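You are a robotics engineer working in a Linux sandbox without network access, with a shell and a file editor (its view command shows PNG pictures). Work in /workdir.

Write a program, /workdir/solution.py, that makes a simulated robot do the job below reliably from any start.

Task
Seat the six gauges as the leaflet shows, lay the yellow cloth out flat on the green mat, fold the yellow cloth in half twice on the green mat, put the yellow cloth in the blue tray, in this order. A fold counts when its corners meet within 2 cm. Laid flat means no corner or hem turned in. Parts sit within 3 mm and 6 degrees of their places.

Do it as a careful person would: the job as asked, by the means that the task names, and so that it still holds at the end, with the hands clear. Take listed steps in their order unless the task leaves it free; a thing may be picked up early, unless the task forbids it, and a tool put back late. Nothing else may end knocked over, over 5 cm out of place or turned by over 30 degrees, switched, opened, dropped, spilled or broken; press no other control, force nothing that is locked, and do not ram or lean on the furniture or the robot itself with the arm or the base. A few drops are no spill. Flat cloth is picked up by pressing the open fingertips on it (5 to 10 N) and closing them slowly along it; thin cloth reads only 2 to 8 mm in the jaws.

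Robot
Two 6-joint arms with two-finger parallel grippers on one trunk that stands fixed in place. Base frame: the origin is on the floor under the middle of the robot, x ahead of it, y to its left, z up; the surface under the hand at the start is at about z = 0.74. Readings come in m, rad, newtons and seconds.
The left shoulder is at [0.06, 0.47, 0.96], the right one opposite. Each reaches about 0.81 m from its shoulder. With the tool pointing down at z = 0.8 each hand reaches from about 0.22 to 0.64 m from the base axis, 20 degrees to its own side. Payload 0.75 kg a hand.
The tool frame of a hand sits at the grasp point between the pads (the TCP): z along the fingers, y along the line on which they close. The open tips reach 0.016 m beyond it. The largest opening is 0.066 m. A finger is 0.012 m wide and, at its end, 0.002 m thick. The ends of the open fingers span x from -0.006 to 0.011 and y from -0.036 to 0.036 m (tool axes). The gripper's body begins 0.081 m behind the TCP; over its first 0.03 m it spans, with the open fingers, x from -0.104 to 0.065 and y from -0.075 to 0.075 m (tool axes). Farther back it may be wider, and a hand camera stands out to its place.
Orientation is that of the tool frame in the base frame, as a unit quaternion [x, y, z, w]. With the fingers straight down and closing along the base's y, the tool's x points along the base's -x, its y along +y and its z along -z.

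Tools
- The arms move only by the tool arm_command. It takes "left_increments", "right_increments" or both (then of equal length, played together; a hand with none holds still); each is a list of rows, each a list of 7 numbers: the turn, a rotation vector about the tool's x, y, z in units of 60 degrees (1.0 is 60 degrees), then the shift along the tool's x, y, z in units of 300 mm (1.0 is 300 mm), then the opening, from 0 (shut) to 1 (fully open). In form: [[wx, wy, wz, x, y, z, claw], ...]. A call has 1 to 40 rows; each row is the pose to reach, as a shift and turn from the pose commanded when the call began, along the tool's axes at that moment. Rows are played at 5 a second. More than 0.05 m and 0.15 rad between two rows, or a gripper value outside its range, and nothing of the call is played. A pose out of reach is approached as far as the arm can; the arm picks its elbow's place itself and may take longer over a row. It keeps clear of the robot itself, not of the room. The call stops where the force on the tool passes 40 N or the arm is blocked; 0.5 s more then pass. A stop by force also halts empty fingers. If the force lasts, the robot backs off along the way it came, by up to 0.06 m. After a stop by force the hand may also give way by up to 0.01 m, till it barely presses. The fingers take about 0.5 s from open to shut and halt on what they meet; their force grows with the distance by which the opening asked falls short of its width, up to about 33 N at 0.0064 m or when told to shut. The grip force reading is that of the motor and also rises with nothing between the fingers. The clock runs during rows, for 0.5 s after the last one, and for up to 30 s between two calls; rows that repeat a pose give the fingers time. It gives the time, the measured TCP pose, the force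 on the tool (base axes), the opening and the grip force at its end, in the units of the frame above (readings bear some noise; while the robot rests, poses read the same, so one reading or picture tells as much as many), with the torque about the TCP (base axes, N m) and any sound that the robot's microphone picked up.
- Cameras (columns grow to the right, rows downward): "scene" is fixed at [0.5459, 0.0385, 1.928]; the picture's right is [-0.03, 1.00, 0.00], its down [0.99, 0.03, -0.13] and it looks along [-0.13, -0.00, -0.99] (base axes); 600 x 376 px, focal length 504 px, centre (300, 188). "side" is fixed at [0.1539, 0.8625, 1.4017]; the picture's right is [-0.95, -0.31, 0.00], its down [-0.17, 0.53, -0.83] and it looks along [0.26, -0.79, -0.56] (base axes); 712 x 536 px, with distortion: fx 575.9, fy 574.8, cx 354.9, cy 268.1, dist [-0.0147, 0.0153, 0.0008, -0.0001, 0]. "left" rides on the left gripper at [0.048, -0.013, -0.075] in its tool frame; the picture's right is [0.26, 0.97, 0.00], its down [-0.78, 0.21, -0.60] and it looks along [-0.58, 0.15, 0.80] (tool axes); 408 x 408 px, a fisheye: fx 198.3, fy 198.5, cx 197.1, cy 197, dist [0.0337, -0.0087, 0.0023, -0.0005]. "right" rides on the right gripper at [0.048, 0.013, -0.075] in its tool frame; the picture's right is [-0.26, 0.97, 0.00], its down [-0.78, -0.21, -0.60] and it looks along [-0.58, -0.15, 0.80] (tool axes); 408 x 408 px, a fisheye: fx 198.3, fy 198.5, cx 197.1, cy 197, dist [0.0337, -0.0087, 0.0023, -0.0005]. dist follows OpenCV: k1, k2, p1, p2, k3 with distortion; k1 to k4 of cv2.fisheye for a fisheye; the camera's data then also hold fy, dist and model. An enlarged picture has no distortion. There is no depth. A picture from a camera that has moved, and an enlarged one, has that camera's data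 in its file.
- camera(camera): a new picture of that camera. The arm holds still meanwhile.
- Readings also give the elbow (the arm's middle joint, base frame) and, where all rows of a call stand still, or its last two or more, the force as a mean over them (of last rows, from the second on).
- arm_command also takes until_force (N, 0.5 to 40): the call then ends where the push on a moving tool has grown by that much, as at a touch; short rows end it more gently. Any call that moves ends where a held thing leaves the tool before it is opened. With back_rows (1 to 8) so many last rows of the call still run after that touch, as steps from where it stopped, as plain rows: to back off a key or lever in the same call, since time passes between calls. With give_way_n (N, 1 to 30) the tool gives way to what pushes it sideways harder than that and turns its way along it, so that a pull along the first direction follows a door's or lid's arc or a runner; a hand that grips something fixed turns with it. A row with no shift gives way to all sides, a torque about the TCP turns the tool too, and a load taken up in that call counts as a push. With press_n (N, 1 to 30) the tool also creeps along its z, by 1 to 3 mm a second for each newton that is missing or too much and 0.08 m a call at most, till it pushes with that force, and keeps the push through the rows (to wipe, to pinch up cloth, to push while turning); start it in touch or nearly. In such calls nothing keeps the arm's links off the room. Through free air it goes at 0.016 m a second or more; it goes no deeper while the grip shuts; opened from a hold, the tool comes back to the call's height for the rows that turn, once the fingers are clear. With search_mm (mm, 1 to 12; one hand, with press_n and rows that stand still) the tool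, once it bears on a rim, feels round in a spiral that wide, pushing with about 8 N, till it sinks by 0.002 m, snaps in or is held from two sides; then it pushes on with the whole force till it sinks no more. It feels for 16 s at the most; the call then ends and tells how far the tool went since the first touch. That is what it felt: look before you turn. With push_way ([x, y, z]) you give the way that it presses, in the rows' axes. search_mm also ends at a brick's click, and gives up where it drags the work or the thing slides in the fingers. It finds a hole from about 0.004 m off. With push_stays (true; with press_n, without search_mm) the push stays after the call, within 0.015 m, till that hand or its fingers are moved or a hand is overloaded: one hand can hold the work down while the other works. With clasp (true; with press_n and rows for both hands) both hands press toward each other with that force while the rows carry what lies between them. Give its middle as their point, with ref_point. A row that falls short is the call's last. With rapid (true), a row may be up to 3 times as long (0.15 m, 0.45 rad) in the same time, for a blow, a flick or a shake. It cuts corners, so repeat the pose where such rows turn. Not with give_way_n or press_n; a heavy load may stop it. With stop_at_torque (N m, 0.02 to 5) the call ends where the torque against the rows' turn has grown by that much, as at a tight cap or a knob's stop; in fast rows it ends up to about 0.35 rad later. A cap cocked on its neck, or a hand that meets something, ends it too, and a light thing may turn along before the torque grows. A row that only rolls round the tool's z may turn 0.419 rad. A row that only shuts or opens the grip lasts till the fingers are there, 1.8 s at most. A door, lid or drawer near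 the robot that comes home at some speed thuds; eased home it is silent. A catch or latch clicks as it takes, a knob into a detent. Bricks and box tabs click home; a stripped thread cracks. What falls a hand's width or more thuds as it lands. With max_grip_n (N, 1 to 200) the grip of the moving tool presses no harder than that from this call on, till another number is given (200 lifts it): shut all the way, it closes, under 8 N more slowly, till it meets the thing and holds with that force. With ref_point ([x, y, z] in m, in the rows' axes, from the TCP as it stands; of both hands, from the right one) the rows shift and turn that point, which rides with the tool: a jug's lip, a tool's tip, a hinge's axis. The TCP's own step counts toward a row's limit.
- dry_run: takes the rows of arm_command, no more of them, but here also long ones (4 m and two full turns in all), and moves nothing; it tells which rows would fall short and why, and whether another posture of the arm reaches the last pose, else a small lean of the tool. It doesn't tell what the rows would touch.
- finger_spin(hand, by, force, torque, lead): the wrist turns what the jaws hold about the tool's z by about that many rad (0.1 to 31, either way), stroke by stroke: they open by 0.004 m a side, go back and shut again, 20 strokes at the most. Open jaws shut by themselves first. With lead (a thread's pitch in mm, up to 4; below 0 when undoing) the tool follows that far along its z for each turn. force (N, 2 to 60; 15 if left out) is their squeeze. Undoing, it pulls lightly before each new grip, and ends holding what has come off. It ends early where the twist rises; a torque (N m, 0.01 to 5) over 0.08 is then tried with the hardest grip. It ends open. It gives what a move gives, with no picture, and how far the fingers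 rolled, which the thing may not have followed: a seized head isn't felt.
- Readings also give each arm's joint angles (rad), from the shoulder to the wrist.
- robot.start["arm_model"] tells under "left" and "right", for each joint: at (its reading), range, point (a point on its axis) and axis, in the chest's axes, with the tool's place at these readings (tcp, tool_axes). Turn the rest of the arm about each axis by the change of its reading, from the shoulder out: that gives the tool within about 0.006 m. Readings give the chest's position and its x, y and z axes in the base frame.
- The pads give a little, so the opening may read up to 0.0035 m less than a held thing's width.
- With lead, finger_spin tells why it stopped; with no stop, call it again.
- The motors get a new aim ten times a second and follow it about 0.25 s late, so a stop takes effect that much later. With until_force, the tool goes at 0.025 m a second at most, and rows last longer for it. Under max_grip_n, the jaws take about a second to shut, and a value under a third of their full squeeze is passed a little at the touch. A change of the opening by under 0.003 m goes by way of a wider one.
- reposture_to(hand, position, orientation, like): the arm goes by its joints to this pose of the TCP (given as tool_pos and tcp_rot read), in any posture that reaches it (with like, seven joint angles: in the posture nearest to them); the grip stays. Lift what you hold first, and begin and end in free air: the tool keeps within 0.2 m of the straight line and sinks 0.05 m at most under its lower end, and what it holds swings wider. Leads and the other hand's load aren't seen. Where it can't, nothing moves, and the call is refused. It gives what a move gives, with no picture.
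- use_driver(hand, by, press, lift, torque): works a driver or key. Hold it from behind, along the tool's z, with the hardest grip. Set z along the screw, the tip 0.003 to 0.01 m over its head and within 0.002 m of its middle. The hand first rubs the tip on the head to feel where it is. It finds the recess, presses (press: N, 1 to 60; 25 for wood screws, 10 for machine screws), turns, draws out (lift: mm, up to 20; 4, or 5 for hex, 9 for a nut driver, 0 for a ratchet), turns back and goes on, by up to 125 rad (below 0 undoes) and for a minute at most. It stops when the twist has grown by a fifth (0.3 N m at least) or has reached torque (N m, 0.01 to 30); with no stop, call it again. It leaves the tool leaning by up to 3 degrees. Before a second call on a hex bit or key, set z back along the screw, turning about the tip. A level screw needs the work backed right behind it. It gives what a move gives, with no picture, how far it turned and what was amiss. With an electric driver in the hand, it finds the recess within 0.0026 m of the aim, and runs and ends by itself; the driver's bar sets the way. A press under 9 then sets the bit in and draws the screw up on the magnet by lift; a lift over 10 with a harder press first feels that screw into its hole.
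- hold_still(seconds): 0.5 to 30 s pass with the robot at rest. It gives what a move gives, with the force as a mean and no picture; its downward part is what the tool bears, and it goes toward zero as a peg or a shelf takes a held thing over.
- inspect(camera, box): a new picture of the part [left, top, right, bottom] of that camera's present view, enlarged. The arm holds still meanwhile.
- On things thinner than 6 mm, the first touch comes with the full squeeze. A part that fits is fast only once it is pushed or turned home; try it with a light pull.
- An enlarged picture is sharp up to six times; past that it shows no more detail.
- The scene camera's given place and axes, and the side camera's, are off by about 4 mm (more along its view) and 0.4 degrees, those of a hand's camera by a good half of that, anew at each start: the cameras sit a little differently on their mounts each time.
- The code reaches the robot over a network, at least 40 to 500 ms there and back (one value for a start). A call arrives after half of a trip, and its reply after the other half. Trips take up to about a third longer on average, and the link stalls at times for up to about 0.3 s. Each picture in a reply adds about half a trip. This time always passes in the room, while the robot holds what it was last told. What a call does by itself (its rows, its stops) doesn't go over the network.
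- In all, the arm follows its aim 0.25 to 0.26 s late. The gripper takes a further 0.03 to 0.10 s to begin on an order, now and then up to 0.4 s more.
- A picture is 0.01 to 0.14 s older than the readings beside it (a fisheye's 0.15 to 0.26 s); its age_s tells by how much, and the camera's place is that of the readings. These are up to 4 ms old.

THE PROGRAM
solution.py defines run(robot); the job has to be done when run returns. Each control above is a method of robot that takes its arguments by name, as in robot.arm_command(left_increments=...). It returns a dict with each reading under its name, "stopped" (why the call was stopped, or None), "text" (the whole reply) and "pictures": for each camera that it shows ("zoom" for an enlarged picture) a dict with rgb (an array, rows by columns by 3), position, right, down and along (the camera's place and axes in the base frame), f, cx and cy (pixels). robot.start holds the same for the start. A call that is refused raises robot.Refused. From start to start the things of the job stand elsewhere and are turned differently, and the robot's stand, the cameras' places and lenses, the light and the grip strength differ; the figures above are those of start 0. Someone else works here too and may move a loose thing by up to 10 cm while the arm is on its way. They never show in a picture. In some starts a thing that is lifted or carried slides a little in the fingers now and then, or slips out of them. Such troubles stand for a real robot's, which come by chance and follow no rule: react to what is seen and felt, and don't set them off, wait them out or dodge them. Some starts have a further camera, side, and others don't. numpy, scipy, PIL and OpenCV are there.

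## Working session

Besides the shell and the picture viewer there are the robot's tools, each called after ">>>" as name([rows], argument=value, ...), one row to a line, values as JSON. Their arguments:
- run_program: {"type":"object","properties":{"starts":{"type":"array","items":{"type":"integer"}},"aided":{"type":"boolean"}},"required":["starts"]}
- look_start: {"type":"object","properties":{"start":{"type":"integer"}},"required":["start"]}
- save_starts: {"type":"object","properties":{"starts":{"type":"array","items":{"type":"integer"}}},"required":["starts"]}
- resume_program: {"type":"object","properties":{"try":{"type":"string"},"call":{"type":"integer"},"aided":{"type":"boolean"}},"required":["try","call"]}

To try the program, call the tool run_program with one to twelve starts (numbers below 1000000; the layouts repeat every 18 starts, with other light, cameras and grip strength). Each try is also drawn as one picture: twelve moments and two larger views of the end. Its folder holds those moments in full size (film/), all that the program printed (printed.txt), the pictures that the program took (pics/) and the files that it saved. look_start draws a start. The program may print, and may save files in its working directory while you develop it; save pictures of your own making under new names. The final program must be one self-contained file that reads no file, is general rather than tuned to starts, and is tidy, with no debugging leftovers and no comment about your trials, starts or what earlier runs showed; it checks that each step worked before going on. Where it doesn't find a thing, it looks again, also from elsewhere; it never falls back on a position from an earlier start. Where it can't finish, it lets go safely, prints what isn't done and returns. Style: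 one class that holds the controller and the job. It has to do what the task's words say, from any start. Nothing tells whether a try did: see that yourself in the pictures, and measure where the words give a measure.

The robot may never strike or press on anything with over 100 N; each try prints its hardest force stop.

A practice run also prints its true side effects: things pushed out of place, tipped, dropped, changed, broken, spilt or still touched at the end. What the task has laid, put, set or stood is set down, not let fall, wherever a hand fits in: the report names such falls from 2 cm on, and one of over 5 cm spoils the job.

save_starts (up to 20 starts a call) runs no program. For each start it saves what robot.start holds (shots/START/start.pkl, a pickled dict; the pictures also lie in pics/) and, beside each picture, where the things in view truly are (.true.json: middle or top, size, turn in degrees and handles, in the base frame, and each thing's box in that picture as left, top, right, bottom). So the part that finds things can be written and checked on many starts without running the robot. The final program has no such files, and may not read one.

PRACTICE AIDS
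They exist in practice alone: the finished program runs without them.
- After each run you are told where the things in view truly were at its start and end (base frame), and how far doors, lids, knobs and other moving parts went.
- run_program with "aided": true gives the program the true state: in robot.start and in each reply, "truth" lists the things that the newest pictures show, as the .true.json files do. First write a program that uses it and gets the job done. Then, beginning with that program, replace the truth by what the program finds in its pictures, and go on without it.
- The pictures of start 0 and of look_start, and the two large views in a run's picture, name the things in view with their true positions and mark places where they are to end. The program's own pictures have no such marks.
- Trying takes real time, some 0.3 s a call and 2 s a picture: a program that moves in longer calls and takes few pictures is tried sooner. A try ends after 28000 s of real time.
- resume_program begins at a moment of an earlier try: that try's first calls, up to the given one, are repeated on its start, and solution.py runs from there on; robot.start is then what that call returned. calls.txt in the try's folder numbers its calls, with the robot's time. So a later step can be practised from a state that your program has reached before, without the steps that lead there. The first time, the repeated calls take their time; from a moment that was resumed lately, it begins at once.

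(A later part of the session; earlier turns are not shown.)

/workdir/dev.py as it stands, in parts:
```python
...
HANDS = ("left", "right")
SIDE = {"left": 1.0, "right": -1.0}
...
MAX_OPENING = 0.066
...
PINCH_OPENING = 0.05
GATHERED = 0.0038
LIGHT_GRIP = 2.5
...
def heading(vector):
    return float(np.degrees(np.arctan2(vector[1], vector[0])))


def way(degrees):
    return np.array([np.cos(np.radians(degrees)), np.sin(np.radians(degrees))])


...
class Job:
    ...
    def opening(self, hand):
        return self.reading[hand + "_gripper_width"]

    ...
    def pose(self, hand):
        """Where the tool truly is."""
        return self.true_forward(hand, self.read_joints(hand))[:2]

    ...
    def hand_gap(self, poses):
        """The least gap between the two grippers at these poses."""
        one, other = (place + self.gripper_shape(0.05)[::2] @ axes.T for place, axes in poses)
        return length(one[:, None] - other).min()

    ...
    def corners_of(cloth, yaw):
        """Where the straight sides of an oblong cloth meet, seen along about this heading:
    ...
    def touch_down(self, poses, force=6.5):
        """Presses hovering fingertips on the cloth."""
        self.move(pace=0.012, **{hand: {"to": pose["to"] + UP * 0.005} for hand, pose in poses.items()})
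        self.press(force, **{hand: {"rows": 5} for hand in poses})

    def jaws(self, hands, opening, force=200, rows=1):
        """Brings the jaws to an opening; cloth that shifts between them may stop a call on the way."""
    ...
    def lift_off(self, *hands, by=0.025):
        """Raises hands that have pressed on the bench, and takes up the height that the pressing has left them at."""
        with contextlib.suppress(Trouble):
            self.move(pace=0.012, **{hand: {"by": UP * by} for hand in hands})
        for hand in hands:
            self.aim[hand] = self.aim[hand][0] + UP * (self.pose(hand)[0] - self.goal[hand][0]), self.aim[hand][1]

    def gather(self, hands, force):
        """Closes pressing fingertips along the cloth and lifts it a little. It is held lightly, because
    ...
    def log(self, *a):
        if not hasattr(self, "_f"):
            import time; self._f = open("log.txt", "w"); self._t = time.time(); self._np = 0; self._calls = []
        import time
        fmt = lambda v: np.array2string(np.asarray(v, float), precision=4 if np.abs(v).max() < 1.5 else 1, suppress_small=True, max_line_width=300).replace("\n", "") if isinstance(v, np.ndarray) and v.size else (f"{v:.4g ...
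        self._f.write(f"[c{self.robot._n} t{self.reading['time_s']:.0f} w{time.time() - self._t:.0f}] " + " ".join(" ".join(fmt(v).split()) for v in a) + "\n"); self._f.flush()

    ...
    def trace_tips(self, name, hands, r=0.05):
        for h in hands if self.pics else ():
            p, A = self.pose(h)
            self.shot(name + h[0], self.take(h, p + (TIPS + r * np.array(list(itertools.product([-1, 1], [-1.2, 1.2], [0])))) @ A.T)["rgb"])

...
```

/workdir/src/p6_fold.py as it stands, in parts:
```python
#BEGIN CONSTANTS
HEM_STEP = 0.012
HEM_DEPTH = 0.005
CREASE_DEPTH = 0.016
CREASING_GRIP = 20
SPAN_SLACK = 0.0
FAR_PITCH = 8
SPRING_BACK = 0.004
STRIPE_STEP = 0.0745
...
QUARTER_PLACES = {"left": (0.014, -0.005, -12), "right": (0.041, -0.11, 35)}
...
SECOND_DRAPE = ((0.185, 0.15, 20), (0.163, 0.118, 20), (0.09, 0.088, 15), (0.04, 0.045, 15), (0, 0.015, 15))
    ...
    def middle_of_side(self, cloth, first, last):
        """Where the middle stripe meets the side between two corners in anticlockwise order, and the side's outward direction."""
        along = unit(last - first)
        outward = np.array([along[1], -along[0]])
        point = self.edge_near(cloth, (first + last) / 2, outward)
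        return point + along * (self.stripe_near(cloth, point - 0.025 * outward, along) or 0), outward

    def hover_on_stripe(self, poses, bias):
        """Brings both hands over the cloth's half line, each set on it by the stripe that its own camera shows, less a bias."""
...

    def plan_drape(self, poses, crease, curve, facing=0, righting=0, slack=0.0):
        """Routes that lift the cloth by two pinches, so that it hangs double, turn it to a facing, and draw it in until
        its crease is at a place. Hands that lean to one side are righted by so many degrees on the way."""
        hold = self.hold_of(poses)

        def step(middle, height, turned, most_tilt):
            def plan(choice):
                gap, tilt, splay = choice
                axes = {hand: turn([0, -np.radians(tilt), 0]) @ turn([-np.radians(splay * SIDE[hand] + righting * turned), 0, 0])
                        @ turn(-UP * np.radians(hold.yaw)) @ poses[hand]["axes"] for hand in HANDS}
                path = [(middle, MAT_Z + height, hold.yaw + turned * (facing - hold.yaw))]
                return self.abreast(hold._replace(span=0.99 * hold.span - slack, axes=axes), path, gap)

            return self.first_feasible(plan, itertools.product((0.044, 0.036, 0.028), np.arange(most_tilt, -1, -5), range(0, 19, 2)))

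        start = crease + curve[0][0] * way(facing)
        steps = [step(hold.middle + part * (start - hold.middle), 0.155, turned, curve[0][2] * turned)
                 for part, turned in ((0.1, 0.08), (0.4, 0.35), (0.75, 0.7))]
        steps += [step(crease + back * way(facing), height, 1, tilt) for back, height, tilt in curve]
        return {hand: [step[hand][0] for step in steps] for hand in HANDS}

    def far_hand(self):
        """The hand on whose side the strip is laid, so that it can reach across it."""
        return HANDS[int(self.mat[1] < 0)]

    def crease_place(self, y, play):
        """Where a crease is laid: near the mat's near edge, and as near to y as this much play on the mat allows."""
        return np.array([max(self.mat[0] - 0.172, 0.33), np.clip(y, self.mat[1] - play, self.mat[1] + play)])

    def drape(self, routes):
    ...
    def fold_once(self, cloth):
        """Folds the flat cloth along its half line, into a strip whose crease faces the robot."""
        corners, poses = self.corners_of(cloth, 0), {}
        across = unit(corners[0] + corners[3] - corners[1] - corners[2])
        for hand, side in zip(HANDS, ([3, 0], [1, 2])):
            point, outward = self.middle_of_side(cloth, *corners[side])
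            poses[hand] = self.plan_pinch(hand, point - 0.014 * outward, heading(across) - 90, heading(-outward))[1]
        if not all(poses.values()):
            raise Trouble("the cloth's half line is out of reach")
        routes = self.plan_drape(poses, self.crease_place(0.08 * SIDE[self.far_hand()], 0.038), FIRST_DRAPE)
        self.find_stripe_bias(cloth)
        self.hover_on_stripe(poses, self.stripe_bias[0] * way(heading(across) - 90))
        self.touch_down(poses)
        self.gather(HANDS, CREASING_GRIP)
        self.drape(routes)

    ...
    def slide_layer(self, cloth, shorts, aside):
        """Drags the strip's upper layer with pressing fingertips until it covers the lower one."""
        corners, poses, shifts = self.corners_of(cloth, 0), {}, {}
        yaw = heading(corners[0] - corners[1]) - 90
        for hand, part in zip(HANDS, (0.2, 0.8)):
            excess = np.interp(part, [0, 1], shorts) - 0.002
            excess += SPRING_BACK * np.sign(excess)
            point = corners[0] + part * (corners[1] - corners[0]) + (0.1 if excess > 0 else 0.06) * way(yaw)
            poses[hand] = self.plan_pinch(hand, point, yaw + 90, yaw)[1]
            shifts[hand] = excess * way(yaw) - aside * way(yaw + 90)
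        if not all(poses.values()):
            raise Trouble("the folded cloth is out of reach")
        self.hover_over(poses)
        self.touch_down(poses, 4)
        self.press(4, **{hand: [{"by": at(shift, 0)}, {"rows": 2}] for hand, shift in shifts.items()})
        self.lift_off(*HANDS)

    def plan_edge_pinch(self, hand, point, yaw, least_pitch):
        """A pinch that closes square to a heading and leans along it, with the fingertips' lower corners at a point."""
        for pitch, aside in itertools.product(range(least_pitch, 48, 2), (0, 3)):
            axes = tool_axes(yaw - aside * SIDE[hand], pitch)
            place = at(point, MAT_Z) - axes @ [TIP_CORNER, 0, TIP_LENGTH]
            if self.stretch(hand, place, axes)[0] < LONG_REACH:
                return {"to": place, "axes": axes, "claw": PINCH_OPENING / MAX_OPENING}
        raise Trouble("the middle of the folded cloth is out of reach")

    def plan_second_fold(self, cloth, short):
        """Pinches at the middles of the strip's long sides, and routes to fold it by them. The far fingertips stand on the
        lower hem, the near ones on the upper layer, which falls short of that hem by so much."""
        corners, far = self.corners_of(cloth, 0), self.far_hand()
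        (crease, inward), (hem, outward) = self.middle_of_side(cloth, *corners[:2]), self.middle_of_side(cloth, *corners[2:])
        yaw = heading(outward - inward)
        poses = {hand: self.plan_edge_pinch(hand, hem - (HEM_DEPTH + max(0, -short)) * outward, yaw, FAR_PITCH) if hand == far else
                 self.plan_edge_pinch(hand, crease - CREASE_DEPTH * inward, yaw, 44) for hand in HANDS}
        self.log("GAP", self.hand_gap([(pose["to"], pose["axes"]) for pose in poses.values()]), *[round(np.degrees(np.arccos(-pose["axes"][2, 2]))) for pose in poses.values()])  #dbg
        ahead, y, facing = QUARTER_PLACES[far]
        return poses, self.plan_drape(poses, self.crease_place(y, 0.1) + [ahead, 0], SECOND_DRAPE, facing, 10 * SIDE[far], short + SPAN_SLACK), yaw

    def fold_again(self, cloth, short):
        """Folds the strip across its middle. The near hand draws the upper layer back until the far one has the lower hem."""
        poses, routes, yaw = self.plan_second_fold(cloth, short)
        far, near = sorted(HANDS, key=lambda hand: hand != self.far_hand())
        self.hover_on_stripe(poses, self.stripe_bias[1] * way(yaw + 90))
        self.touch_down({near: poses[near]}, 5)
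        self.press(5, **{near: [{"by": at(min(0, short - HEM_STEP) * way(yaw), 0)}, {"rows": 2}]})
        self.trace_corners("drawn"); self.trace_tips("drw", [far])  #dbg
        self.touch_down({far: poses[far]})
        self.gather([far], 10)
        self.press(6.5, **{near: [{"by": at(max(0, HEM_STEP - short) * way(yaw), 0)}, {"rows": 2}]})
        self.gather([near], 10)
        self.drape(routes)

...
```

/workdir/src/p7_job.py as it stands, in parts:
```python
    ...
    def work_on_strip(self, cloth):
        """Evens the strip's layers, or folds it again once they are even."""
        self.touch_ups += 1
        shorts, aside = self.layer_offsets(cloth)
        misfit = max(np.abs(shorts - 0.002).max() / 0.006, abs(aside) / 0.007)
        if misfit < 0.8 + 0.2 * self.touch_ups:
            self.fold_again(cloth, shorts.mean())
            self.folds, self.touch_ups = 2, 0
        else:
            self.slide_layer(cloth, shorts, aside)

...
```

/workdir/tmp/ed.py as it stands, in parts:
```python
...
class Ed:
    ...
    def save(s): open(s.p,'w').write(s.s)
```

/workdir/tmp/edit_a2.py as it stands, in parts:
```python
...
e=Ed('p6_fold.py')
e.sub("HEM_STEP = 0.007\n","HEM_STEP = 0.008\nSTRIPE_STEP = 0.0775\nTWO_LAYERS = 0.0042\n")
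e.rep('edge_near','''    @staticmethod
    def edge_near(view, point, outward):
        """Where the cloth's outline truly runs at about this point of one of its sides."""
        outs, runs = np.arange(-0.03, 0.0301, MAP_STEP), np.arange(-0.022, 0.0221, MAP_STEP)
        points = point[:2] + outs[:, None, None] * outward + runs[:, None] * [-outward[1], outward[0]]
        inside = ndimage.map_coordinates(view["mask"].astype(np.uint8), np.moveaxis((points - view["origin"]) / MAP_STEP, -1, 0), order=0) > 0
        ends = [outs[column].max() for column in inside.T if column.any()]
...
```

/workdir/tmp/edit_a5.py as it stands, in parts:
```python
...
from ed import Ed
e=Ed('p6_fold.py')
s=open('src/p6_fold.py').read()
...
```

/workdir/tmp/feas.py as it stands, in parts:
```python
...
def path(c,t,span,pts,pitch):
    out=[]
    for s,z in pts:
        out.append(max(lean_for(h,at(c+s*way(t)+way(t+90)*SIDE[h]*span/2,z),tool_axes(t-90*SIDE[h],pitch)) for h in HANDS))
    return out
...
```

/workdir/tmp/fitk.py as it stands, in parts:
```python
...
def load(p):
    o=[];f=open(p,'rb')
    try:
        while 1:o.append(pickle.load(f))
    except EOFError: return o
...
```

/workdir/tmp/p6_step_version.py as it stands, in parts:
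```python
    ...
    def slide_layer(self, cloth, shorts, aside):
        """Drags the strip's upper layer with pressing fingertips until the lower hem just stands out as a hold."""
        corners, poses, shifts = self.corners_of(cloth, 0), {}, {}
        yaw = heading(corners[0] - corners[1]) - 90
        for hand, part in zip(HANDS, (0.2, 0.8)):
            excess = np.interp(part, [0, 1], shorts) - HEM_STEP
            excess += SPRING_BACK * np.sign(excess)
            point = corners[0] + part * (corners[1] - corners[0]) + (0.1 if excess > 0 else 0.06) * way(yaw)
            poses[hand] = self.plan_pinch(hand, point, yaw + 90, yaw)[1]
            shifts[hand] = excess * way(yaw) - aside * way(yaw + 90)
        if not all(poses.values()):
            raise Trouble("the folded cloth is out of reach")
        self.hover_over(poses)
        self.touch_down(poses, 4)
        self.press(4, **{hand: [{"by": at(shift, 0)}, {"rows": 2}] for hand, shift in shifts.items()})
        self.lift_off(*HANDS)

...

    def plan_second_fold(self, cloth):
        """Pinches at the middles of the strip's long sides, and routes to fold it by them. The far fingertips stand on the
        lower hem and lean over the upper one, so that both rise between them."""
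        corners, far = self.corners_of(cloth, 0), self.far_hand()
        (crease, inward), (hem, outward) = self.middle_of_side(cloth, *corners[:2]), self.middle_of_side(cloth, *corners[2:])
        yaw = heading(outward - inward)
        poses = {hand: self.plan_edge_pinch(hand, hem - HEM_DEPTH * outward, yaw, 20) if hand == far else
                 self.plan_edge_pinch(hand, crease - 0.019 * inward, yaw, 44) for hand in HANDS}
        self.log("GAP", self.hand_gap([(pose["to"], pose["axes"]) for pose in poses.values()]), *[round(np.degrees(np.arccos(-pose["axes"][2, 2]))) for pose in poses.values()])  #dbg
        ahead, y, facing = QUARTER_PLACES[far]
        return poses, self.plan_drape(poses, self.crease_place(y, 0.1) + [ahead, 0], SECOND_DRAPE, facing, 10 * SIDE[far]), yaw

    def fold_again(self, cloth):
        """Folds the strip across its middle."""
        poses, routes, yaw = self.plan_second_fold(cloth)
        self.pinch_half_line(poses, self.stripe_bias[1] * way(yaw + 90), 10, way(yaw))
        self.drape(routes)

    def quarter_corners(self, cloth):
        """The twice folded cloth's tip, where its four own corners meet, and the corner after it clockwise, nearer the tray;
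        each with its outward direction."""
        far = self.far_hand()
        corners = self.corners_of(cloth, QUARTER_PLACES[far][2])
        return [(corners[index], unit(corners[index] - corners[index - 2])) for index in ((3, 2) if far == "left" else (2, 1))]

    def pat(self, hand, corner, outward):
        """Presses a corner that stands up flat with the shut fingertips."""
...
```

```bash
cd /workdir; cat > tmp/edit1.py <<'EOF'
import sys
sys.path.insert(0,'tmp'); from ed import Ed
e=Ed('p6_fold.py')
e.sub('''HEM_STEP = 0.012
HEM_DEPTH = 0.005
CREASE_DEPTH = 0.016
CREASING_GRIP = 20
SPAN_SLACK = 0.0
FAR_PITCH = 8
''','''HEM_STEP = 0.007
HEM_DEPTH = 0.004
CREASE_DEPTH = 0.001
CREASE_OPENING = 0.04
HALF_LINE_BIAS = 0.002
DOUBLE_GRIP = 10
''')
e.sub("self.gather(HANDS, CREASING_GRIP)","self.gather(HANDS, LIGHT_GRIP)")
e.sub("excess = np.interp(part, [0, 1], shorts) - 0.002","excess = np.interp(part, [0, 1], shorts) - HEM_STEP")
e.sub('until it covers the lower one."""','until it lies square on the lower one, a small step short."""')
e.rep('plan_second_fold','''
    def plan_second_fold(self, cloth):
        """Pinches at the middles of the strip's long sides, and routes to fold it by them. The far fingertips stand on
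        the step between the two hems, so that they take both layers."""
        corners, far = self.corners_of(cloth, 0), self.far_hand()
        (crease, inward), (hem, outward) = self.middle_of_side(cloth, *corners[:2]), self.middle_of_side(cloth, *corners[2:])
        yaw = heading(outward - inward)
        poses = {hand: self.plan_edge_pinch(hand, hem - HEM_DEPTH * outward, yaw, 14, PINCH_OPENING) if hand == far else
                 self.plan_edge_pinch(hand, crease - CREASE_DEPTH * inward, yaw, 44, CREASE_OPENING) for hand in HANDS}
        self.log("GAP", self.hand_gap([(pose["to"], pose["axes"]) for pose in poses.values()]), *[round(np.degrees(np.arccos(-pose["axes"][2, 2]))) for pose in poses.values()])  #dbg
        ahead, y, facing = QUARTER_PLACES[far]
        return poses, self.plan_drape(poses, self.crease_place(y, 0.1) + [ahead, 0], SECOND_DRAPE, facing, 10 * SIDE[far], 0.003), yaw
''')
e.sub("hold._replace(span=0.99 * hold.span - slack, axes=axes)","hold._replace(span=0.99 * hold.span + stretch, axes=axes)")
e.sub("righting=0, slack=0.0):","righting=0, stretch=0.0):")
e.sub("def plan_edge_pinch(self, hand, point, yaw, least_pitch):","def plan_edge_pinch(self, hand, point, yaw, least_pitch, opening):")
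e.sub('''return {"to": place, "axes": axes, "claw": PINCH_OPENING / MAX_OPENING}''','''return {"to": place, "axes": axes, "claw": opening / MAX_OPENING}''')
e.rep('fold_again','''
    def fold_again(self, cloth):
        """Folds the strip across its middle."""
        poses, routes, yaw = self.plan_second_fold(cloth)
        far = self.far_hand()
        self.hover_on_stripe(poses, (self.stripe_bias[1] + HALF_LINE_BIAS * SIDE[far]) * way(yaw + 90))
        self.touch_down(poses)
        for hand in sorted(HANDS, key=lambda hand: hand == far):
            self.jaws([hand], GATHERED, rows=6)
        self.jaws(HANDS, 0, DOUBLE_GRIP)
        self.lift_off(*HANDS)
        self.log("PINCH", *[f"{self.opening(h) * 1e3:.1f}" for h in HANDS]); self.trace_tips("pin", HANDS)  #dbg
        self.drape(routes)
''')
e.save()
e=Ed('p7_job.py')
e.sub("misfit = max(np.abs(shorts - 0.002).max() / 0.006, abs(aside) / 0.007)","misfit = max(abs(shorts.mean() - HEM_STEP) / 0.003, np.ptp(shorts) / 0.008, abs(aside) / 0.007)")
e.sub("self.fold_again(cloth, shorts.mean())","self.fold_again(cloth)")
e.save()
EOF
python3 tmp/edit1.py; grep -nE "plan |TROUBLE|gauges \{|hover " runs/134_start76/log.txt | cut -c1-200 | head -50; echo; grep -nE "plan |TROUBLE" runs/134_start82/log.txt | cut -c1-200 | head -20
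```

```text
20:[c19 t22 w42] gauges {'large ring': [0.5205, 0.2318, 0.74], 'small ring': [0.525, 0.3138, 0.74], 'blue plug': [0.4663, 0.4474, 0.74], 'green plug': [0.5495, 0.4038, 0.74], 'black plug': [0.4103, 0.
23:[c20 t28 w45] plan green plug 13.56 34 -47.71 -8.83
26:[c22 t31 w47] hover green plug [0.5494 0.4039 0.74 ] [-0.0973 0.0169 0. ] 0.7671
77:[c39 t60 w89] plan orange plug 16.26 34 -77.15 -13.13
80:[c41 t65 w92] hover orange plug [0.3921 0.218 0.74 ] [-0.64 0.0062 0. ] 0.7057
124:[c56 t93 w129] plan blue plug 18.41 46 -43.2 12.46
127:[c58 t96 w132] hover blue plug [0.466 0.4473 0.74 ] [-0.3453 -0.0265 0. ] 0.6347
171:[c73 t124 w171] plan black plug 22.76 46 -67.76 -1.874
172:[c73 t124 w171] TROUBLE the left wrist would have to flip
177:[c83 t130 w183] gauges {'green plug': [0.6682, 0.3758, 0.754], 'orange plug': [0.6677, 0.3278, 0.754], 'blue plug': [0.6672, 0.2778, 0.754], 'large ring': [0.5205, 0.2318, 0.74], 'small ring': [0.
179:[c83 t130 w183] plan black plug 22.85 46 -67.77 -1.933
182:[c85 t138 w187] hover black plug [0.4095 0.2858 0.74 ] [-0.722 0.1011 0. ] 0.6079
226:[c100 t166 w230] plan small ring 0.4652 14 -18.59 -12.49
229:[c102 t170 w233] hover small ring [0.5245 0.3138 0.74 ] [-0.444 0.0861 0. ] 0.6891
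324:[c133 t227 w326] TROUBLE held the left wrist would have to flip
326:[c134 t229 w329] TROUBLE a pose is out of reach
338:[c149 t248 w350] gauges {'green plug': [0.6734, 0.3743, 0.754], 'orange plug': [0.6722, 0.3263, 0.754], 'blue plug': [0.6708, 0.2763, 0.754], 'black plug': [0.6695, 0.2243, 0.754], 'large ring': [
340:[c149 t248 w350] plan small ring inf 2 None -12.37
341:[c149 t248 w350] TROUBLE the small ring gauge is out of reach
352:[c163 t265 w365] gauges {'green plug': [0.6734, 0.3743, 0.754], 'orange plug': [0.6722, 0.3263, 0.754], 'blue plug': [0.6708, 0.2763, 0.754], 'black plug': [0.6695, 0.2243, 0.754], 'large ring': [
354:[c163 t265 w365] plan small ring 1093 46 -17.26 -52.37
357:[c165 t269 w368] hover small ring [0.7339 0.2517 0.74 ] [-8.2 -6.4 0. ] 0.000499
359:[c165 t269 w368] TROUBLE the small ring gauge is no longer where it stood
370:[c179 t287 w385] gauges {'green plug': [0.6735, 0.3743, 0.754], 'orange plug': [0.6722, 0.3264, 0.754], 'blue plug': [0.6708, 0.2764, 0.754], 'black plug': [0.6694, 0.2244, 0.754], 'large ring': [
372:[c179 t287 w385] plan small ring 1089 46 -17.35 -52.36
375:[c181 t291 w387] hover small ring [0.7349 0.2476 0.74 ] [-7.5 -9.3 0. ] 0.003218
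377:[c181 t291 w387] TROUBLE the small ring gauge is no longer where it stood
388:[c195 t308 w402] gauges {'green plug': [0.6735, 0.3743, 0.754], 'orange plug': [0.6722, 0.3263, 0.754], 'blue plug': [0.6709, 0.2763, 0.754], 'black plug': [0.6696, 0.2244, 0.754], 'large ring': [
390:[c195 t308 w402] plan small ring 1094 46 -17.3 -52.37
393:[c197 t311 w404] hover small ring [0.7333 0.2499 0.74 ] [-7.7 -8.1 0. ] 0.0009444
395:[c197 t311 w404] TROUBLE the small ring gauge is no longer where it stood
406:[c211 t330 w420] gauges {'green plug': [0.6735, 0.3743, 0.754], 'orange plug': [0.6722, 0.3263, 0.754], 'blue plug': [0.6709, 0.2763, 0.754], 'black plug': [0.6695, 0.2243, 0.754], 'large ring': [
408:[c211 t330 w420] plan small ring 1094 46 -17.33 -52.37
411:[c213 t333 w423] hover small ring [0.7473 0.2612 0.74 ] [7. 3.5 0. ] 0.001156
413:[c213 t333 w423] TROUBLE the small ring gauge is no longer where it stood
424:[c227 t351 w439] gauges {'green plug': [0.6735, 0.3743, 0.754], 'orange plug': [0.6722, 0.3263, 0.754], 'blue plug': [0.6709, 0.2763, 0.754], 'black plug': [0.6695, 0.2243, 0.754], 'large ring': [
426:[c227 t351 w439] plan small ring 1092 46 -17.28 -52.37
429:[c229 t354 w441] hover small ring [0.7351 0.2486 0.74 ] [-7. -9.3 0. ] 0.0001034
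431:[c229 t354 w441] TROUBLE the small ring gauge is no longer where it stood
442:[c243 t373 w457] gauges {'green plug': [0.6735, 0.3743, 0.754], 'orange plug': [0.6722, 0.3263, 0.754], 'blue plug': [0.6708, 0.2763, 0.754], 'black plug': [0.6694, 0.2243, 0.754], 'large ring': [
453:[c256 t389 w470] gauges {'green plug': [0.6735, 0.3743, 0.754], 'orange plug': [0.6722, 0.3263, 0.754], 'blue plug': [0.6708, 0.2763, 0.754], 'black plug': [0.6694, 0.2243, 0.754], 'large ring': [
531:[c307 t501 w684] TROUBLE the left hand cannot reach [0.66 0.06 0.78]
629:[c376 t650 w962] TROUBLE the left hand cannot reach [0.66 0.06 0.78]
712:[c436 t775 w1152] TROUBLE the left hand cannot reach [0.66 0.07 0.78]

23:[c21 t23 w28] plan green plug 14.58 34 -60.56 -8.65
70:[c38 t50 w72] plan orange plug 16.49 38 -76.16 7.051
117:[c55 t79 w110] plan blue plug 18.61 46 -48.71 12.69
164:[c72 t107 w151] plan black plug 22.91 46 -67.35 -1.719
166:[c73 t110 w153] TROUBLE a pose is out of reach
173:[c82 t115 w163] plan black plug 23.13 46 -67.36 -1.72
220:[c99 t145 w210] plan small ring 2.679 10 -0.7476 -12.37
267:[c116 t175 w263] plan large ring 4.195 18 -25.17 -20.92
421:[c188 t297 w487] TROUBLE the left hand cannot reach [0.66 0.06 0.78]
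514:[c253 t428 w715] TROUBLE the left hand cannot reach [0.67 0.08 0.78]
1204:[c726 t1361 w1908] TROUBLE stopped in row 14 (left hand): the arm was blocked (arm near the other arm); the commanded pose is now the measured one
1226:[c734 t1374 w1914] TROUBLE stopped in row 14 (left hand): the arm was blocked (arm near the other arm); the commanded pose is now the measured one
1248:[c742 t1387 w1920] TROUBLE a pose is out of reach
1271:[c753 t1403 w1928] TROUBLE a pose is out of reach
1293:[c761 t1416 w1935] TROUBLE a pose is out of reach
```

```bash
cd /workdir; cat src/p2_see.py | sed -n '1,334p' | grep -nE "def |\"\"\"" | cut -c1-190
```

```text
3:    def wrap_picture(self, raw, camera):
4:        """A picture with its colours balanced and its camera's data in one place."""
12:    def project(picture, points):
22:    def rays(picture, pixels):
23:        """Unit rays through pixels, in the camera's own axes."""
32:    def on_plane(self, picture, pixels, z):
36:    def sample(self, picture, points, image=None):
37:        """What a picture shows at a grid of points, and which of them it shows."""
46:    def plane(corner, shape, z, step=MAP_STEP):
47:        """A level grid of points: rows run along x, columns along y."""
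50:    def take(self, camera, points=None):
51:        """A new picture; with points, an enlarged one that shows them. Its pose is the best one known."""
70:    def enlarge(self, camera, low, high):
74:    def picture_joints(self, hand, picture):
75:        """The joint readings that belong to a hand camera's stated pose."""
80:    def camera_pose(self, hand, place, axes):
84:    def tool_pose(self, hand, picture):
92:    def tints(rgb, sigma=0.8):
93:        """Redness, yellowness and lightness as logarithms, so that shade leaves the first two alone."""
97:    def is_mat(self, rgb):
101:    def is_wood(self, rgb):
105:    def is_bench(self, rgb, margin):
109:    def balance(self, camera):
110:        """Sets a camera's colour gains so that the mat has its known colour."""
122:    def mosaic(self, pictures, points):
129:    def take_tiles(self, low, high):
130:        """Enlarged overhead pictures that cover a part of the bench at about the map's fineness."""
146:    def find_mat(self, pictures):
147:        """The mat's middle and turn, and points on its edges with the side that each belongs to."""
168:    def survey(self):
169:        """Maps the bench; the mat's known size corrects the overhead camera's pose."""
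179:        def posed(change):
182:        def misses(change):
201:    def on_mat(self, points, margin=0.0):
205:    def ground(self, point):
210:    def map_view(self, place, axes, rays, pixel_angle):
211:        """The map as a camera would see it, which pixels show bare bench, and their distances."""
215:        def hit(z):
231:    def texture(rgb, mask, fine, coarse):
232:        """Band-passed lightness and redness of a picture's masked part, with even contrast."""
239:    def match_map(self, picture, rough):
240:        """Aligns a hand camera's picture with the map: its pose, the likeness and the pose's covariance."""
274:    def locate(self, hand, picture=None, rough=False):
275:        """A hand camera's picture with its measured pose; the measurement also calibrates the arm."""
290:    def find_fingertips(self, hand, picture):
291:        """Corrects the hand camera's place on the gripper by where it sees the open fingers' tips."""
306:        def misses(shift):
315:    def calibrate(self):
316:        """Looks at the bench from several poses with both hands to learn their errors."""
```

```bash
cd /workdir; sed -n '160,172p;226,327p' runs/134_start76/log.txt | grep -vE "dump|locate|fit stand" | cut -c1-150 | head -90; ls runs/134_start76 | grep -v "^z_\|^d_" | head -30
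```

```text
[c70 t119 w166] held blue plug [ 0.1867 -0.4933 -1.2033 0. -0.06 ] 0.4101
[c70 t119 w167] SIGHT [ -1.2 -1.1 -13.8] [1.1052 0.8725]
[c70 t119 w167] DEEP [ -1.4 -0.8 -13.8] [1.1735 0.4208]
[c71 t122 w168] mv 2 l:[0.664,0.276,0.833] e[0.1,-1.3,1.0] F[5,-3,2] w36.0 g0.2
[c72 t124 w169] mv 5 l:[0.665,0.277,0.885] e[0.8,-0.8,3.1] F[-1,2,-8] w36.0 g0.0
[c73 t124 w171] check blue plug [ 0.6247 -0.0253 0. ] 0.6883
[c73 t124 w171] STATE g73
[c73 t124 w171] plan black plug 22.76 46 -67.76 -1.874
[c73 t124 w171] TROUBLE the left wrist would have to flip
[c100 t166 w230] plan small ring 0.4652 14 -18.59 -12.49
[c101 t170 w231] mv 10 l:[0.528,0.314,0.809] e[3.3,-0.1,2.8] F[1,-2,6] w59.0 g0.0
[c102 t170 w233] hover small ring [0.5245 0.3138 0.74 ] [-0.444 0.0861 0. ] 0.6891
[c103 t172 w234] mv 5 l:[0.523,0.313,0.76] e[-1.4,-1.2,-0.7] F[3,0,4] w59.0 g0.0
[c104 t174 w235] mv 2 l:[0.523,0.313,0.76] e[-1.5,-1.2,-1.0] F[1,1,8] w42.1 g33.2
[c104 t174 w235] GRIP small ring 0.0421 [ 4. 1.6 19.7]
[c105 t177 w237] mv 10 l:[0.588,0.353,0.83] e[-3.1,0.6,-4.5] F[2,0,4] w42.1 g33.6
[c106 t177 w239] held small ring [-0.0533 -0.2533 1.0314 -0.086 0.45 ] 0.6353
[c106 t177 w242] SIGHT [-23.8 5.5 26.7] [-0.7272 0.3323]
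[c107 t180 w244] mv 6 l:[0.598,0.35,0.818] e[0.4,-0.7,3.2] F[-16,3,4] w42.1 g33.2
[c108 t180 w246] held small ring [0. 0. 0.1719 0.086 0.02 ] 0.6649
[c108 t180 w247] SIGHT [-11.5 1.9 14.5] [-10. 2.5]
[c109 t184 w249] mv 4 l:[0.603,0.35,0.805] e[-0.2,-0.7,1.3] F[-16,3,4] w42.1 g32.7
[c110 t184 w251] held small ring [ 0.12 -0.12 -0.5157 0.086 -0.02 ] 0.6755
[c110 t184 w254] SIGHT [-6.6 1. 2.7] [-9.5 2.6]
[c110 t184 w254] MISS 0 [-0.6181 -0.4462 -1.2593]
[c111 t188 w257] mv 8 l:[0.614,0.348,0.802] e[1.4,-0.9,5.6] F[-20,4,7] w42.1 g33.2
[c112 t188 w261] held small ring [-0.2 0.1 -6.5 -1.2 0. ] 0.6122
[c112 t188 w264] SIGHT [ 0.7354 -0.3023 -0.7011] [-3. 0.9]
[c112 t188 w264] TRY [ 0.7834 -0.1361 -0.7011] [-3.2 0.2]
[c113 t191 w266] mv 4 l:[0.615,0.348,0.802] e[0.9,-0.2,3.1] F[-22,4,4] w42.1 g33.5
[c114 t191 w270] held small ring [ 0. -0.12 0.1719 0. 0. ] 0.6337
[c114 t191 w271] SIGHT [ 0.8236 -0.3171 -0.9535] [0.0809 0.18 ]
[c114 t191 w271] MORE [ 0.8727 -0.1316 -0.9535] [0.0627 0.1849]
[c115 t194 w273] mv 3 l:[0.614,0.348,0.811] e[-0.3,-0.4,-2.6] F[-2,1,-11] w42.1 g33.3
[c116 t196 w274] mv 7 l:[0.6,0.35,0.816] e[0.7,-1.2,2.4] F[-16,4,2] w42.1 g32.6
[c117 t196 w277] held small ring [-0.12 0.24 -0.3438 -0.2578 0.06 ] 0.6261
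[c117 t196 w279] SIGHT [-10.9 1.6 14. ] [-9.7 2.3]
[c118 t200 w281] mv 4 l:[0.604,0.35,0.805] e[-0.3,-1.3,1.2] F[-15,2,4] w42.1 g33.0
[c119 t200 w283] held small ring [ 0.12 -0.12 -0.1719 0. -0.02 ] 0.6337
[c119 t200 w284] SIGHT [-7.1 1. 2.6] [-9.1 2.2]
[c119 t200 w284] MISS 0 [-1.1262 -0.5227 -1.3911]
[c120 t203 w286] mv 8 l:[0.614,0.349,0.802] e[0.5,-0.7,5.5] F[-21,3,10] w42.1 g32.5
[c121 t203 w289] held small ring [-0.1 -0.2 -3.2 -0.8 -0. ] 0.6307
[c121 t203 w290] SIGHT [0.6188 0.6023 0.0208] [-6. 1.1]
[c121 t203 w290] TRY [0.4739 0.7219 0.0208] [-6.1 -0.3]
[c122 t207 w293] mv 6 l:[0.617,0.349,0.802] e[1.1,0.6,3.5] F[-20,4,3] w42.1 g33.1
[c123 t207 w295] held small ring [-0.1 1.3 -2.9 0.1 0. ] 0.61
[c123 t207 w296] SIGHT [ 0.8 0.5 -2.1] [3. 0.2]
[c123 t207 w296] MORE [ 0.7 0.7 -2.1] [2.9 0.8]
[c124 t210 w298] mv 6 l:[0.618,0.348,0.801] e[2.4,0.0,11.1] F[-7,3,15] w42.1 g33.2
[c125 t210 w301] held small ring [-0.9 0.5 -8.6 -0.8 0. ] 0.5559
[c125 t210 w302] SIGHT [ 1.1 -0.1 -3.4] [ 8.1 -1.2]
[c125 t210 w302] DEEP [ 1.1 0.1 -3.4] [8.2 0.6]
[c126 t213 w305] mv 3 l:[0.616,0.347,0.807] e[0.5,-0.9,0.3] F[4,-1,-11] w42.1 g33.0
[c127 t215 w306] mv 9 l:[0.595,0.352,0.823] e[-3.8,-0.1,8.9] F[17,-1,-10] w42.1 g33.1 left hand out of reach, approached as far as the arm can: row 6 
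[c128 t215 w309] held small ring [ 0.24 -0.48 0. -0.0859 -0.04 ] 0.5592
[c128 t215 w311] SIGHT [-15.5 3.7 20.1] [-6.9 1.7]
[c129 t219 w313] mv 6 l:[0.607,0.35,0.818] e[1.7,-0.4,11.8] F[-12,0,6] w42.1 g33.0
[c130 t219 w316] held small ring [ 0. -0.12 0.1719 -0.0859 0. ] 0.5455
[c130 t219 w318] SIGHT [-3.2 1.4 16.6] [-8.3 1.9]
[c130 t219 w318] MISS 0 [ 2.6 -0. 12.6]
[c131 t224 w321] mv 11 l:[0.616,0.347,0.803] e[5.3,-2.3,18.1] F[-13,2,12] w42.1 g33.0
[c132 t224 w323] held small ring [ 0. 0. 0. -0.7306 0.28 ] 0.5266
[c132 t224 w323] SIGHT [ 6.9 -1.5 1.9] [-8.4 1.1]
[c132 t224 w323] TRY [7.1 0.1 1.9] [-8.5 -0.8]
[c133 t227 w326] mv 2 l:[0.613,0.347,0.803] e[2.0,-2.0,5.7] F[14,-3,-14] w42.1 g32.6 left hand out of reach, approached as far as the arm can: row 2 (
[c133 t227 w326] TROUBLE held the left wrist would have to flip
[c134 t229 w329] mv 19 l:[0.613,0.347,0.803] e[113.5,317.4,10.5] F[13,-2,-13] w42.1 g32.6 left hand out of reach, approached as far as the arm can: ro
[c134 t229 w329] TROUBLE a pose is out of reach
[c135 t231 w330] mv 7 l:[0.614,0.347,0.803] e[-1.0,0.2,45.9] F[6,0,-4] w42.1 g33.1 {'until_force': 15} stopped in row 3 (left hand): the force on the 
calls.pkl
calls.txt
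film
film.png
log.txt
pics
printed.txt
solution.py
state_g100.pkl
state_g149.pkl
state_g163.pkl
state_g179.pkl
state_g195.pkl
state_g20.pkl
state_g211.pkl
state_g227.pkl
state_g39.pkl
state_g56.pkl
state_g73.pkl
state_g83.pkl
state_n259f0.pkl
state_n275f0.pkl
state_n292f0.pkl
state_n324f0.pkl
state_n341f0.pkl
state_n362f0.pkl
state_n388f0.pkl
state_n405f0.pkl
state_n448f0.pkl
state_n464f0.pkl
```

```bash
cd /workdir; grep -E "c127|c133|c134" runs/134_start76/log.txt | grep mv | cut -c1-600; grep "c73" runs/134_start82/log.txt | cut -c1-600; python3 - <<'EOF'
import pickle,numpy as np
f=open('/workdir/runs/134_start76/calls.pkl','rb'); L=[]
try:
    while 1: L.append(pickle.load(f))
except EOFError: pass
L=[l for l in L if l['h']=='left']
for i,l in enumerate(L[:95]):
    if i>=35 and (i<48 or i>55): print(i,np.round(l['q'],2),np.round(l['aim'],2), l['stopped'] and 1)
s=pickle.load(open('/workdir/runs/134_start76/state_g73.pkl','rb')); print(s['chain']['left']['range'], s['chain']['left']['at'])
EOF
```

```text
[c127 t215 w306] mv 9 l:[0.595,0.352,0.823] e[-3.8,-0.1,8.9] F[17,-1,-10] w42.1 g33.1 left hand out of reach, approached as far as the arm can: row 6 (row 6: the arm can't take that pose from this posture; short by 0.003 m and 0.035 rad)
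[c133 t227 w326] mv 2 l:[0.613,0.347,0.803] e[2.0,-2.0,5.7] F[14,-3,-14] w42.1 g32.6 left hand out of reach, approached as far as the arm can: row 2 (row 2: the arm can't take that pose from this posture; short by 0.003 m and 0.0 rad)
[c134 t229 w329] mv 19 l:[0.613,0.347,0.803] e[113.5,317.4,10.5] F[13,-2,-13] w42.1 g32.6 left hand out of reach, approached as far as the arm can: row 1 (row 1: the arm can't take that pose from this posture; short by 0.032 m and 0.035 rad)
[c73 t110 w153] mv 13 l:[0.585,0.272,0.892] e[114.9,10.9,27.6] F[11,-7,-9] w41.1 g0.1 left hand out of reach, approached as far as the arm can: row 5 (row 5: the arm can't take that pose from this posture; short by 0.008 m and 0.052 rad)
[c73 t110 w153] TROUBLE a pose is out of reach
[c730 t1367 w1910] mv 3 l:[0.356,-0.027,1.002] e[-1.6,1.1,18.3] F[0,1,-7] w0.0 g20.7 r:[0.468,-0.1,1.003] e[-3.2,-0.6,18.3] F[-2,-2,-7] w0.0 g22.2 {'max_grip_n': 200}
[c731 t1370 w1912] mv 12 l:[0.151,0.226,1.068] e[0.7,5.5,8.2] F[4,-9,5] w0.0 g21.2 r:[0.151,-0.226,1.067] e[0.7,-6.2,6.5] F[4,12,5] w0.0 g22.4
[c732 t1370 w1912] tray [ 0.6856 -0.3655] 0 (0.20800000429153442, 0.20399999618530273)
[c733 t1370 w1913] dump cloth
[c733 t1370 w1913] CLOTH n733f1 area 0.4947 rect [151.8 303.8] -2 mid [-0.1034 -0.0374]
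[c733 t1370 w1913] TRUE 0.5 0.76 gaps [ 18. 297. 293. 292. 288. 11.] z [ 1. 6. 17. 15.]
[c733 t1370 w1913] STATE n733f1
[c733 t1370 w1913] STRIP? 0.4947 [297.7 150.1 305.3 143.3] [ 0.8 0.4 12.7 4.1]
[c733 t1370 w1913] stripe -0.009 0.02881
[c733 t1370 w1913] stripe -0.009 0.03361
[c733 t1370 w1913] stripe -0.009 0.03326
[c733 t1370 w1913] stripe -0.009 0.03419
[c733 t1370 w1913] stripe -0.001 0.02933
[c733 t1370 w1913] OFFSETS [6. 6. 6. 6.] [6. 6.] -2.6
[c733 t1370 w1913] stripe 0.002 0.02929
[c733 t1370 w1913] stripe -0.003 0.02681
[c733 t1370 w1913] GAP 0.02661 44 20
[c734 t1374 w1914] mv 17 l:[0.37,-0.038,0.926] e[-32.2,32.9,130.9] F[7,-22,0] w49.9 g0.1 r:[0.485,-0.093,0.925] e[-45.6,-17.2,129.6] F[18,20,1] w49.9 g0.1 left hand out of reach, approached as far as the arm can: row 13 (row 13: the arm would meet the other arm; short by 0.012 m and 0.035 rad) right hand out of reach, approached as far as the arm can: row 13 (row 13: the arm would meet the other arm; short by 0.013 m and 0.035 rad) stopped in row 14 (left hand): the arm was blocked (arm near the other arm); the commanded pose is now the measured one
[c734 t1374 w1914] TROUBLE stopped in row 14 (left hand): the arm was blocked (arm near the other arm); the commanded pose is now the measured one
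[c735 t1375 w1915] mv 3 l:[0.37,-0.038,0.925] e[0.1,0.7,-1.3] F[5,-12,-2] w16.0 g0.2 r:[0.484,-0.095,0.923] e[-0.5,-1.8,-2.1] F[6,8,-2] w16.0 g0.1 {'max_grip_n': 200}
[c736 t1377 w1915] mv 5 l:[0.37,-0.036,0.935] e[-0.2,1.5,9.3] F[7,-18,-3] w33.3 g0.0 r:[0.484,-0.095,0.926] e[-0.6,-1.7,0.7] F[19,20,0] w33.0 g0.0
[c737 t1379 w1916] mv 6 l:[0.358,-0.034,1.011] e[-1.2,2.5,17.1] F[0,0,-7] w33.3 g0.1 r:[0.475,-0.095,1.01] e[-4.1,-1.2,13.8] F[0,-1,-9] w33.0 g0.1
[c738 t1380 w1917] mv 3 l:[0.358,-0.034,1.012] e[-1.7,2.2,18.4] F[0,0,-7] w0.0 g21.2 r:[0.475,-0.094,1.014] e[-4.8,-0.6,17.5] F[-1,-1,-6] w0.0 g22.0 {'max_grip_n': 200}
[c739 t1383 w1918] mv 12 l:[0.156,0.226,1.065] e[6.0,5.9,5.1] F[4,-10,4] w0.0 g20.8 r:[0.149,-0.227,1.067] e[-0.8,-6.5,7.0] F[4,12,5] w0.0 g21.8
35 [ 0.44  0.7   1.36 -1.08  0.59  1.39] [ 0.44  0.67  1.35 -1.07  0.6   1.38] None
36 [ 0.44  0.7   1.36 -1.07  0.59  1.39] [ 0.44  0.67  1.35 -1.07  0.6   1.39] None
37 [ 1.19 -0.33  1.9   0.    1.58 -0.09] [ 1.19 -0.33  1.9   0.01  1.58 -0.09] None
38 [ 0.13  0.19  2.28  1.35  0.72 -2.23] [ 0.13  0.21  2.29  1.35  0.7  -2.23] None
39 [ 0.13  0.34  2.3   1.56  0.69 -2.48] [ 0.13  0.36  2.3   1.56  0.68 -2.49] None
40 [ 0.13  0.34  2.3   1.56  0.69 -2.48] [ 0.13  0.36  2.3   1.56  0.68 -2.49] None
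41 [ 0.47  0.67  1.38 -0.76  0.46  0.97] [ 0.48  0.68  1.39 -0.78  0.46  0.99] None
42 [ 0.44  0.82  1.09 -0.37  0.7   0.56] [ 0.44  0.83  1.08 -0.39  0.69  0.57] None
43 [ 0.44  0.86  1.05 -0.36  0.7   0.55] [ 0.43  0.86  1.03 -0.38  0.71  0.56] None
44 [ 0.43  0.91  0.97 -0.35  0.72  0.53] [ 0.42  0.91  0.97 -0.37  0.71  0.54] None
45 [ 0.47  0.8   1.35 -1.14  0.4   1.34] [ 0.48  0.81  1.36 -1.17  0.39  1.36] None
46 [ 0.47  0.8   1.35 -1.16  0.39  1.36] [ 0.47  0.81  1.36 -1.17  0.39  1.36] None
47 [ 0.47  0.71  1.34 -0.95  0.44  1.12] [ 0.47  0.68  1.33 -0.95  0.45  1.12] None
56 [ 0.19  0.71  1.38  0.04  0.73 -0.1 ] [ 0.2   0.67  1.37  0.02  0.73 -0.09] None
57 [ 0.19  0.59  1.64  0.07  0.39 -0.15] [ 0.19  0.6   1.63  0.04  0.39 -0.12] None
58 [ 0.19  0.63  1.62  0.08  0.39 -0.15] [ 0.19  0.64  1.61  0.04  0.38 -0.12] None
59 [ 0.19  0.66  1.57  0.07  0.41 -0.14] [ 0.19  0.68  1.56  0.04  0.39 -0.12] None
60 [ 0.19  0.71  1.44  0.06  0.59 -0.12] [ 0.19  0.72  1.44  0.04  0.59 -0.11] None
61 [ 0.19  0.69  1.5   0.05  0.5  -0.12] [ 0.2   0.71  1.51  0.03  0.48 -0.1 ] None
62 [ 0.19  0.68  1.5   0.05  0.52 -0.12] [ 0.2   0.64  1.49  0.03  0.53 -0.1 ] None
63 [ 0.19  0.54  1.83  0.33  0.05 -0.4 ] [ 0.19  0.57  1.83 -0.17 -0.04  0.08] None
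64 [ 0.19  0.58  1.79  0.56  0.03 -0.63] [ 0.19  0.61  1.78  0.5   0.03 -0.58] None
65 [ 0.2   0.63  1.75  0.96  0.02 -1.03] [ 0.19  0.67  1.74  2.2   0.03 -2.28] None
66 [ 0.2   0.63  1.76  1.13  0.02 -1.19] [ 0.19  0.6   1.76  0.74  0.03 -0.82] None
67 [ 0.2   0.63  1.76  1.14  0.02 -1.2 ] [ 0.66  0.88  1.24  0.65  0.64 -1.16] None
68 [ 0.19  0.63  1.75  0.96  0.03 -1.02] [ 0.19  0.76  1.63  0.11  0.16 -0.17] 1
69 [ 0.19  0.63  1.75  0.98  0.02 -1.04] [ 0.19  0.64  1.74  0.95  0.03 -1.01] None
70 [ 1.22 -0.31  1.91 -0.01  1.57 -0.07] [ 1.2  -0.33  1.91  0.01  1.58 -0.09] None
71 [ 0.09  0.15  1.88  0.01  0.86 -0.08] [ 0.08  0.16  1.87  0.01  0.86 -0.09] None
72 [ 0.29  0.56  1.24  0.01  1.08 -0.08] [ 0.29  0.58  1.21  0.01  1.11 -0.09] None
73 [ 0.29  0.56  1.24  0.    1.08 -0.08] [ 0.29  0.58  1.21  0.01  1.1  -0.09] None
74 [ 1.22 -0.32  1.91 -0.01  1.57 -0.07] [ 1.2  -0.32  1.91  0.01  1.58 -0.09] None
75 [ 0.09  0.14  1.88  0.02  0.86 -0.09] [ 0.08  0.16  1.87  0.01  0.86 -0.08] None
76 [ 0.29  0.57  1.22  0.01  1.1  -0.08] [ 0.29  0.58  1.21  0.01  1.1  -0.09] None
77 [ 0.29  1.03  0.91  0.01  0.39 -0.08] [ 0.29  1.05  0.92  0.02  0.38 -0.1 ] None
78 [ 0.29  1.03  0.91  0.02  0.4  -0.08] [ 0.29  1.04  0.92  0.02  0.38 -0.1 ] None
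79 [ 1.22 -0.32  1.91 -0.01  1.57 -0.07] [ 1.2  -0.33  1.9   0.01  1.58 -0.09] None
80 [ 0.08  0.14  1.89  0.02  0.85 -0.09] [ 0.08  0.16  1.87  0.01  0.86 -0.09] None
81 [ 0.28  0.56  1.24  0.01  1.09 -0.08] [ 0.29  0.58  1.21  0.01  1.1  -0.09] None
82 [ 0.29  1.03  0.91  0.02  0.39 -0.08] [ 0.29  1.06  0.91  0.02  0.39 -0.1 ] None
83 [ 0.29  1.03  0.91  0.02  0.39 -0.08] [ 0.29  1.05  0.91  0.02  0.39 -0.1 ] None
84 [ 1.22 -0.31  1.91 -0.01  1.57 -0.06] [ 1.2  -0.33  1.91  0.01  1.58 -0.09] None
85 [ 0.08  0.15  1.88  0.02  0.86 -0.09] [ 0.08  0.16  1.87  0.01  0.86 -0.09] None
86 [ 0.29  0.56  1.23  0.    1.09 -0.08] [ 0.29  0.58  1.21  0.01  1.1  -0.09] None
87 [ 0.29  1.02  0.93  0.02  0.38 -0.09] [ 0.29  1.05  0.93  0.02  0.38 -0.09] None
88 [ 0.29  1.02  0.93  0.02  0.38 -0.08] [ 0.29  1.04  0.93  0.02  0.38 -0.1 ] None
89 [ 1.22 -0.32  1.91 -0.01  1.57 -0.06] [ 1.2  -0.33  1.91  0.01  1.58 -0.09] None
90 [ 0.08  0.14  1.89  0.02  0.86 -0.09] [ 0.08  0.16  1.87  0.01  0.86 -0.09] None
91 [ 0.29  0.56  1.22  0.    1.1  -0.08] [ 0.29  0.58  1.21  0.01  1.1  -0.09] None
92 [ 0.29  1.01  0.95  0.02  0.37 -0.08] [ 0.29  1.05  0.93  0.02  0.38 -0.09] None
93 [ 0.28  1.01  0.95  0.02  0.37 -0.08] [ 0.29  1.04  0.94  0.02  0.38 -0.09] None
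94 [ 1.21 -0.31  1.9  -0.01  1.57 -0.07] [ 1.2  -0.33  1.91  0.01  1.58 -0.09] None
[[-3.05433  3.05433]
 [-1.81514  1.22173]
 [ 0.03491  3.10669]
 [-3.05433  3.05433]
 [-1.8326   2.19911]
 [-3.05433  3.05433]] [ 7.70560e-01  3.75250e-01  1.31493e+00 -1.05000e-03  1.46311e+00
  7.69860e-01]
```

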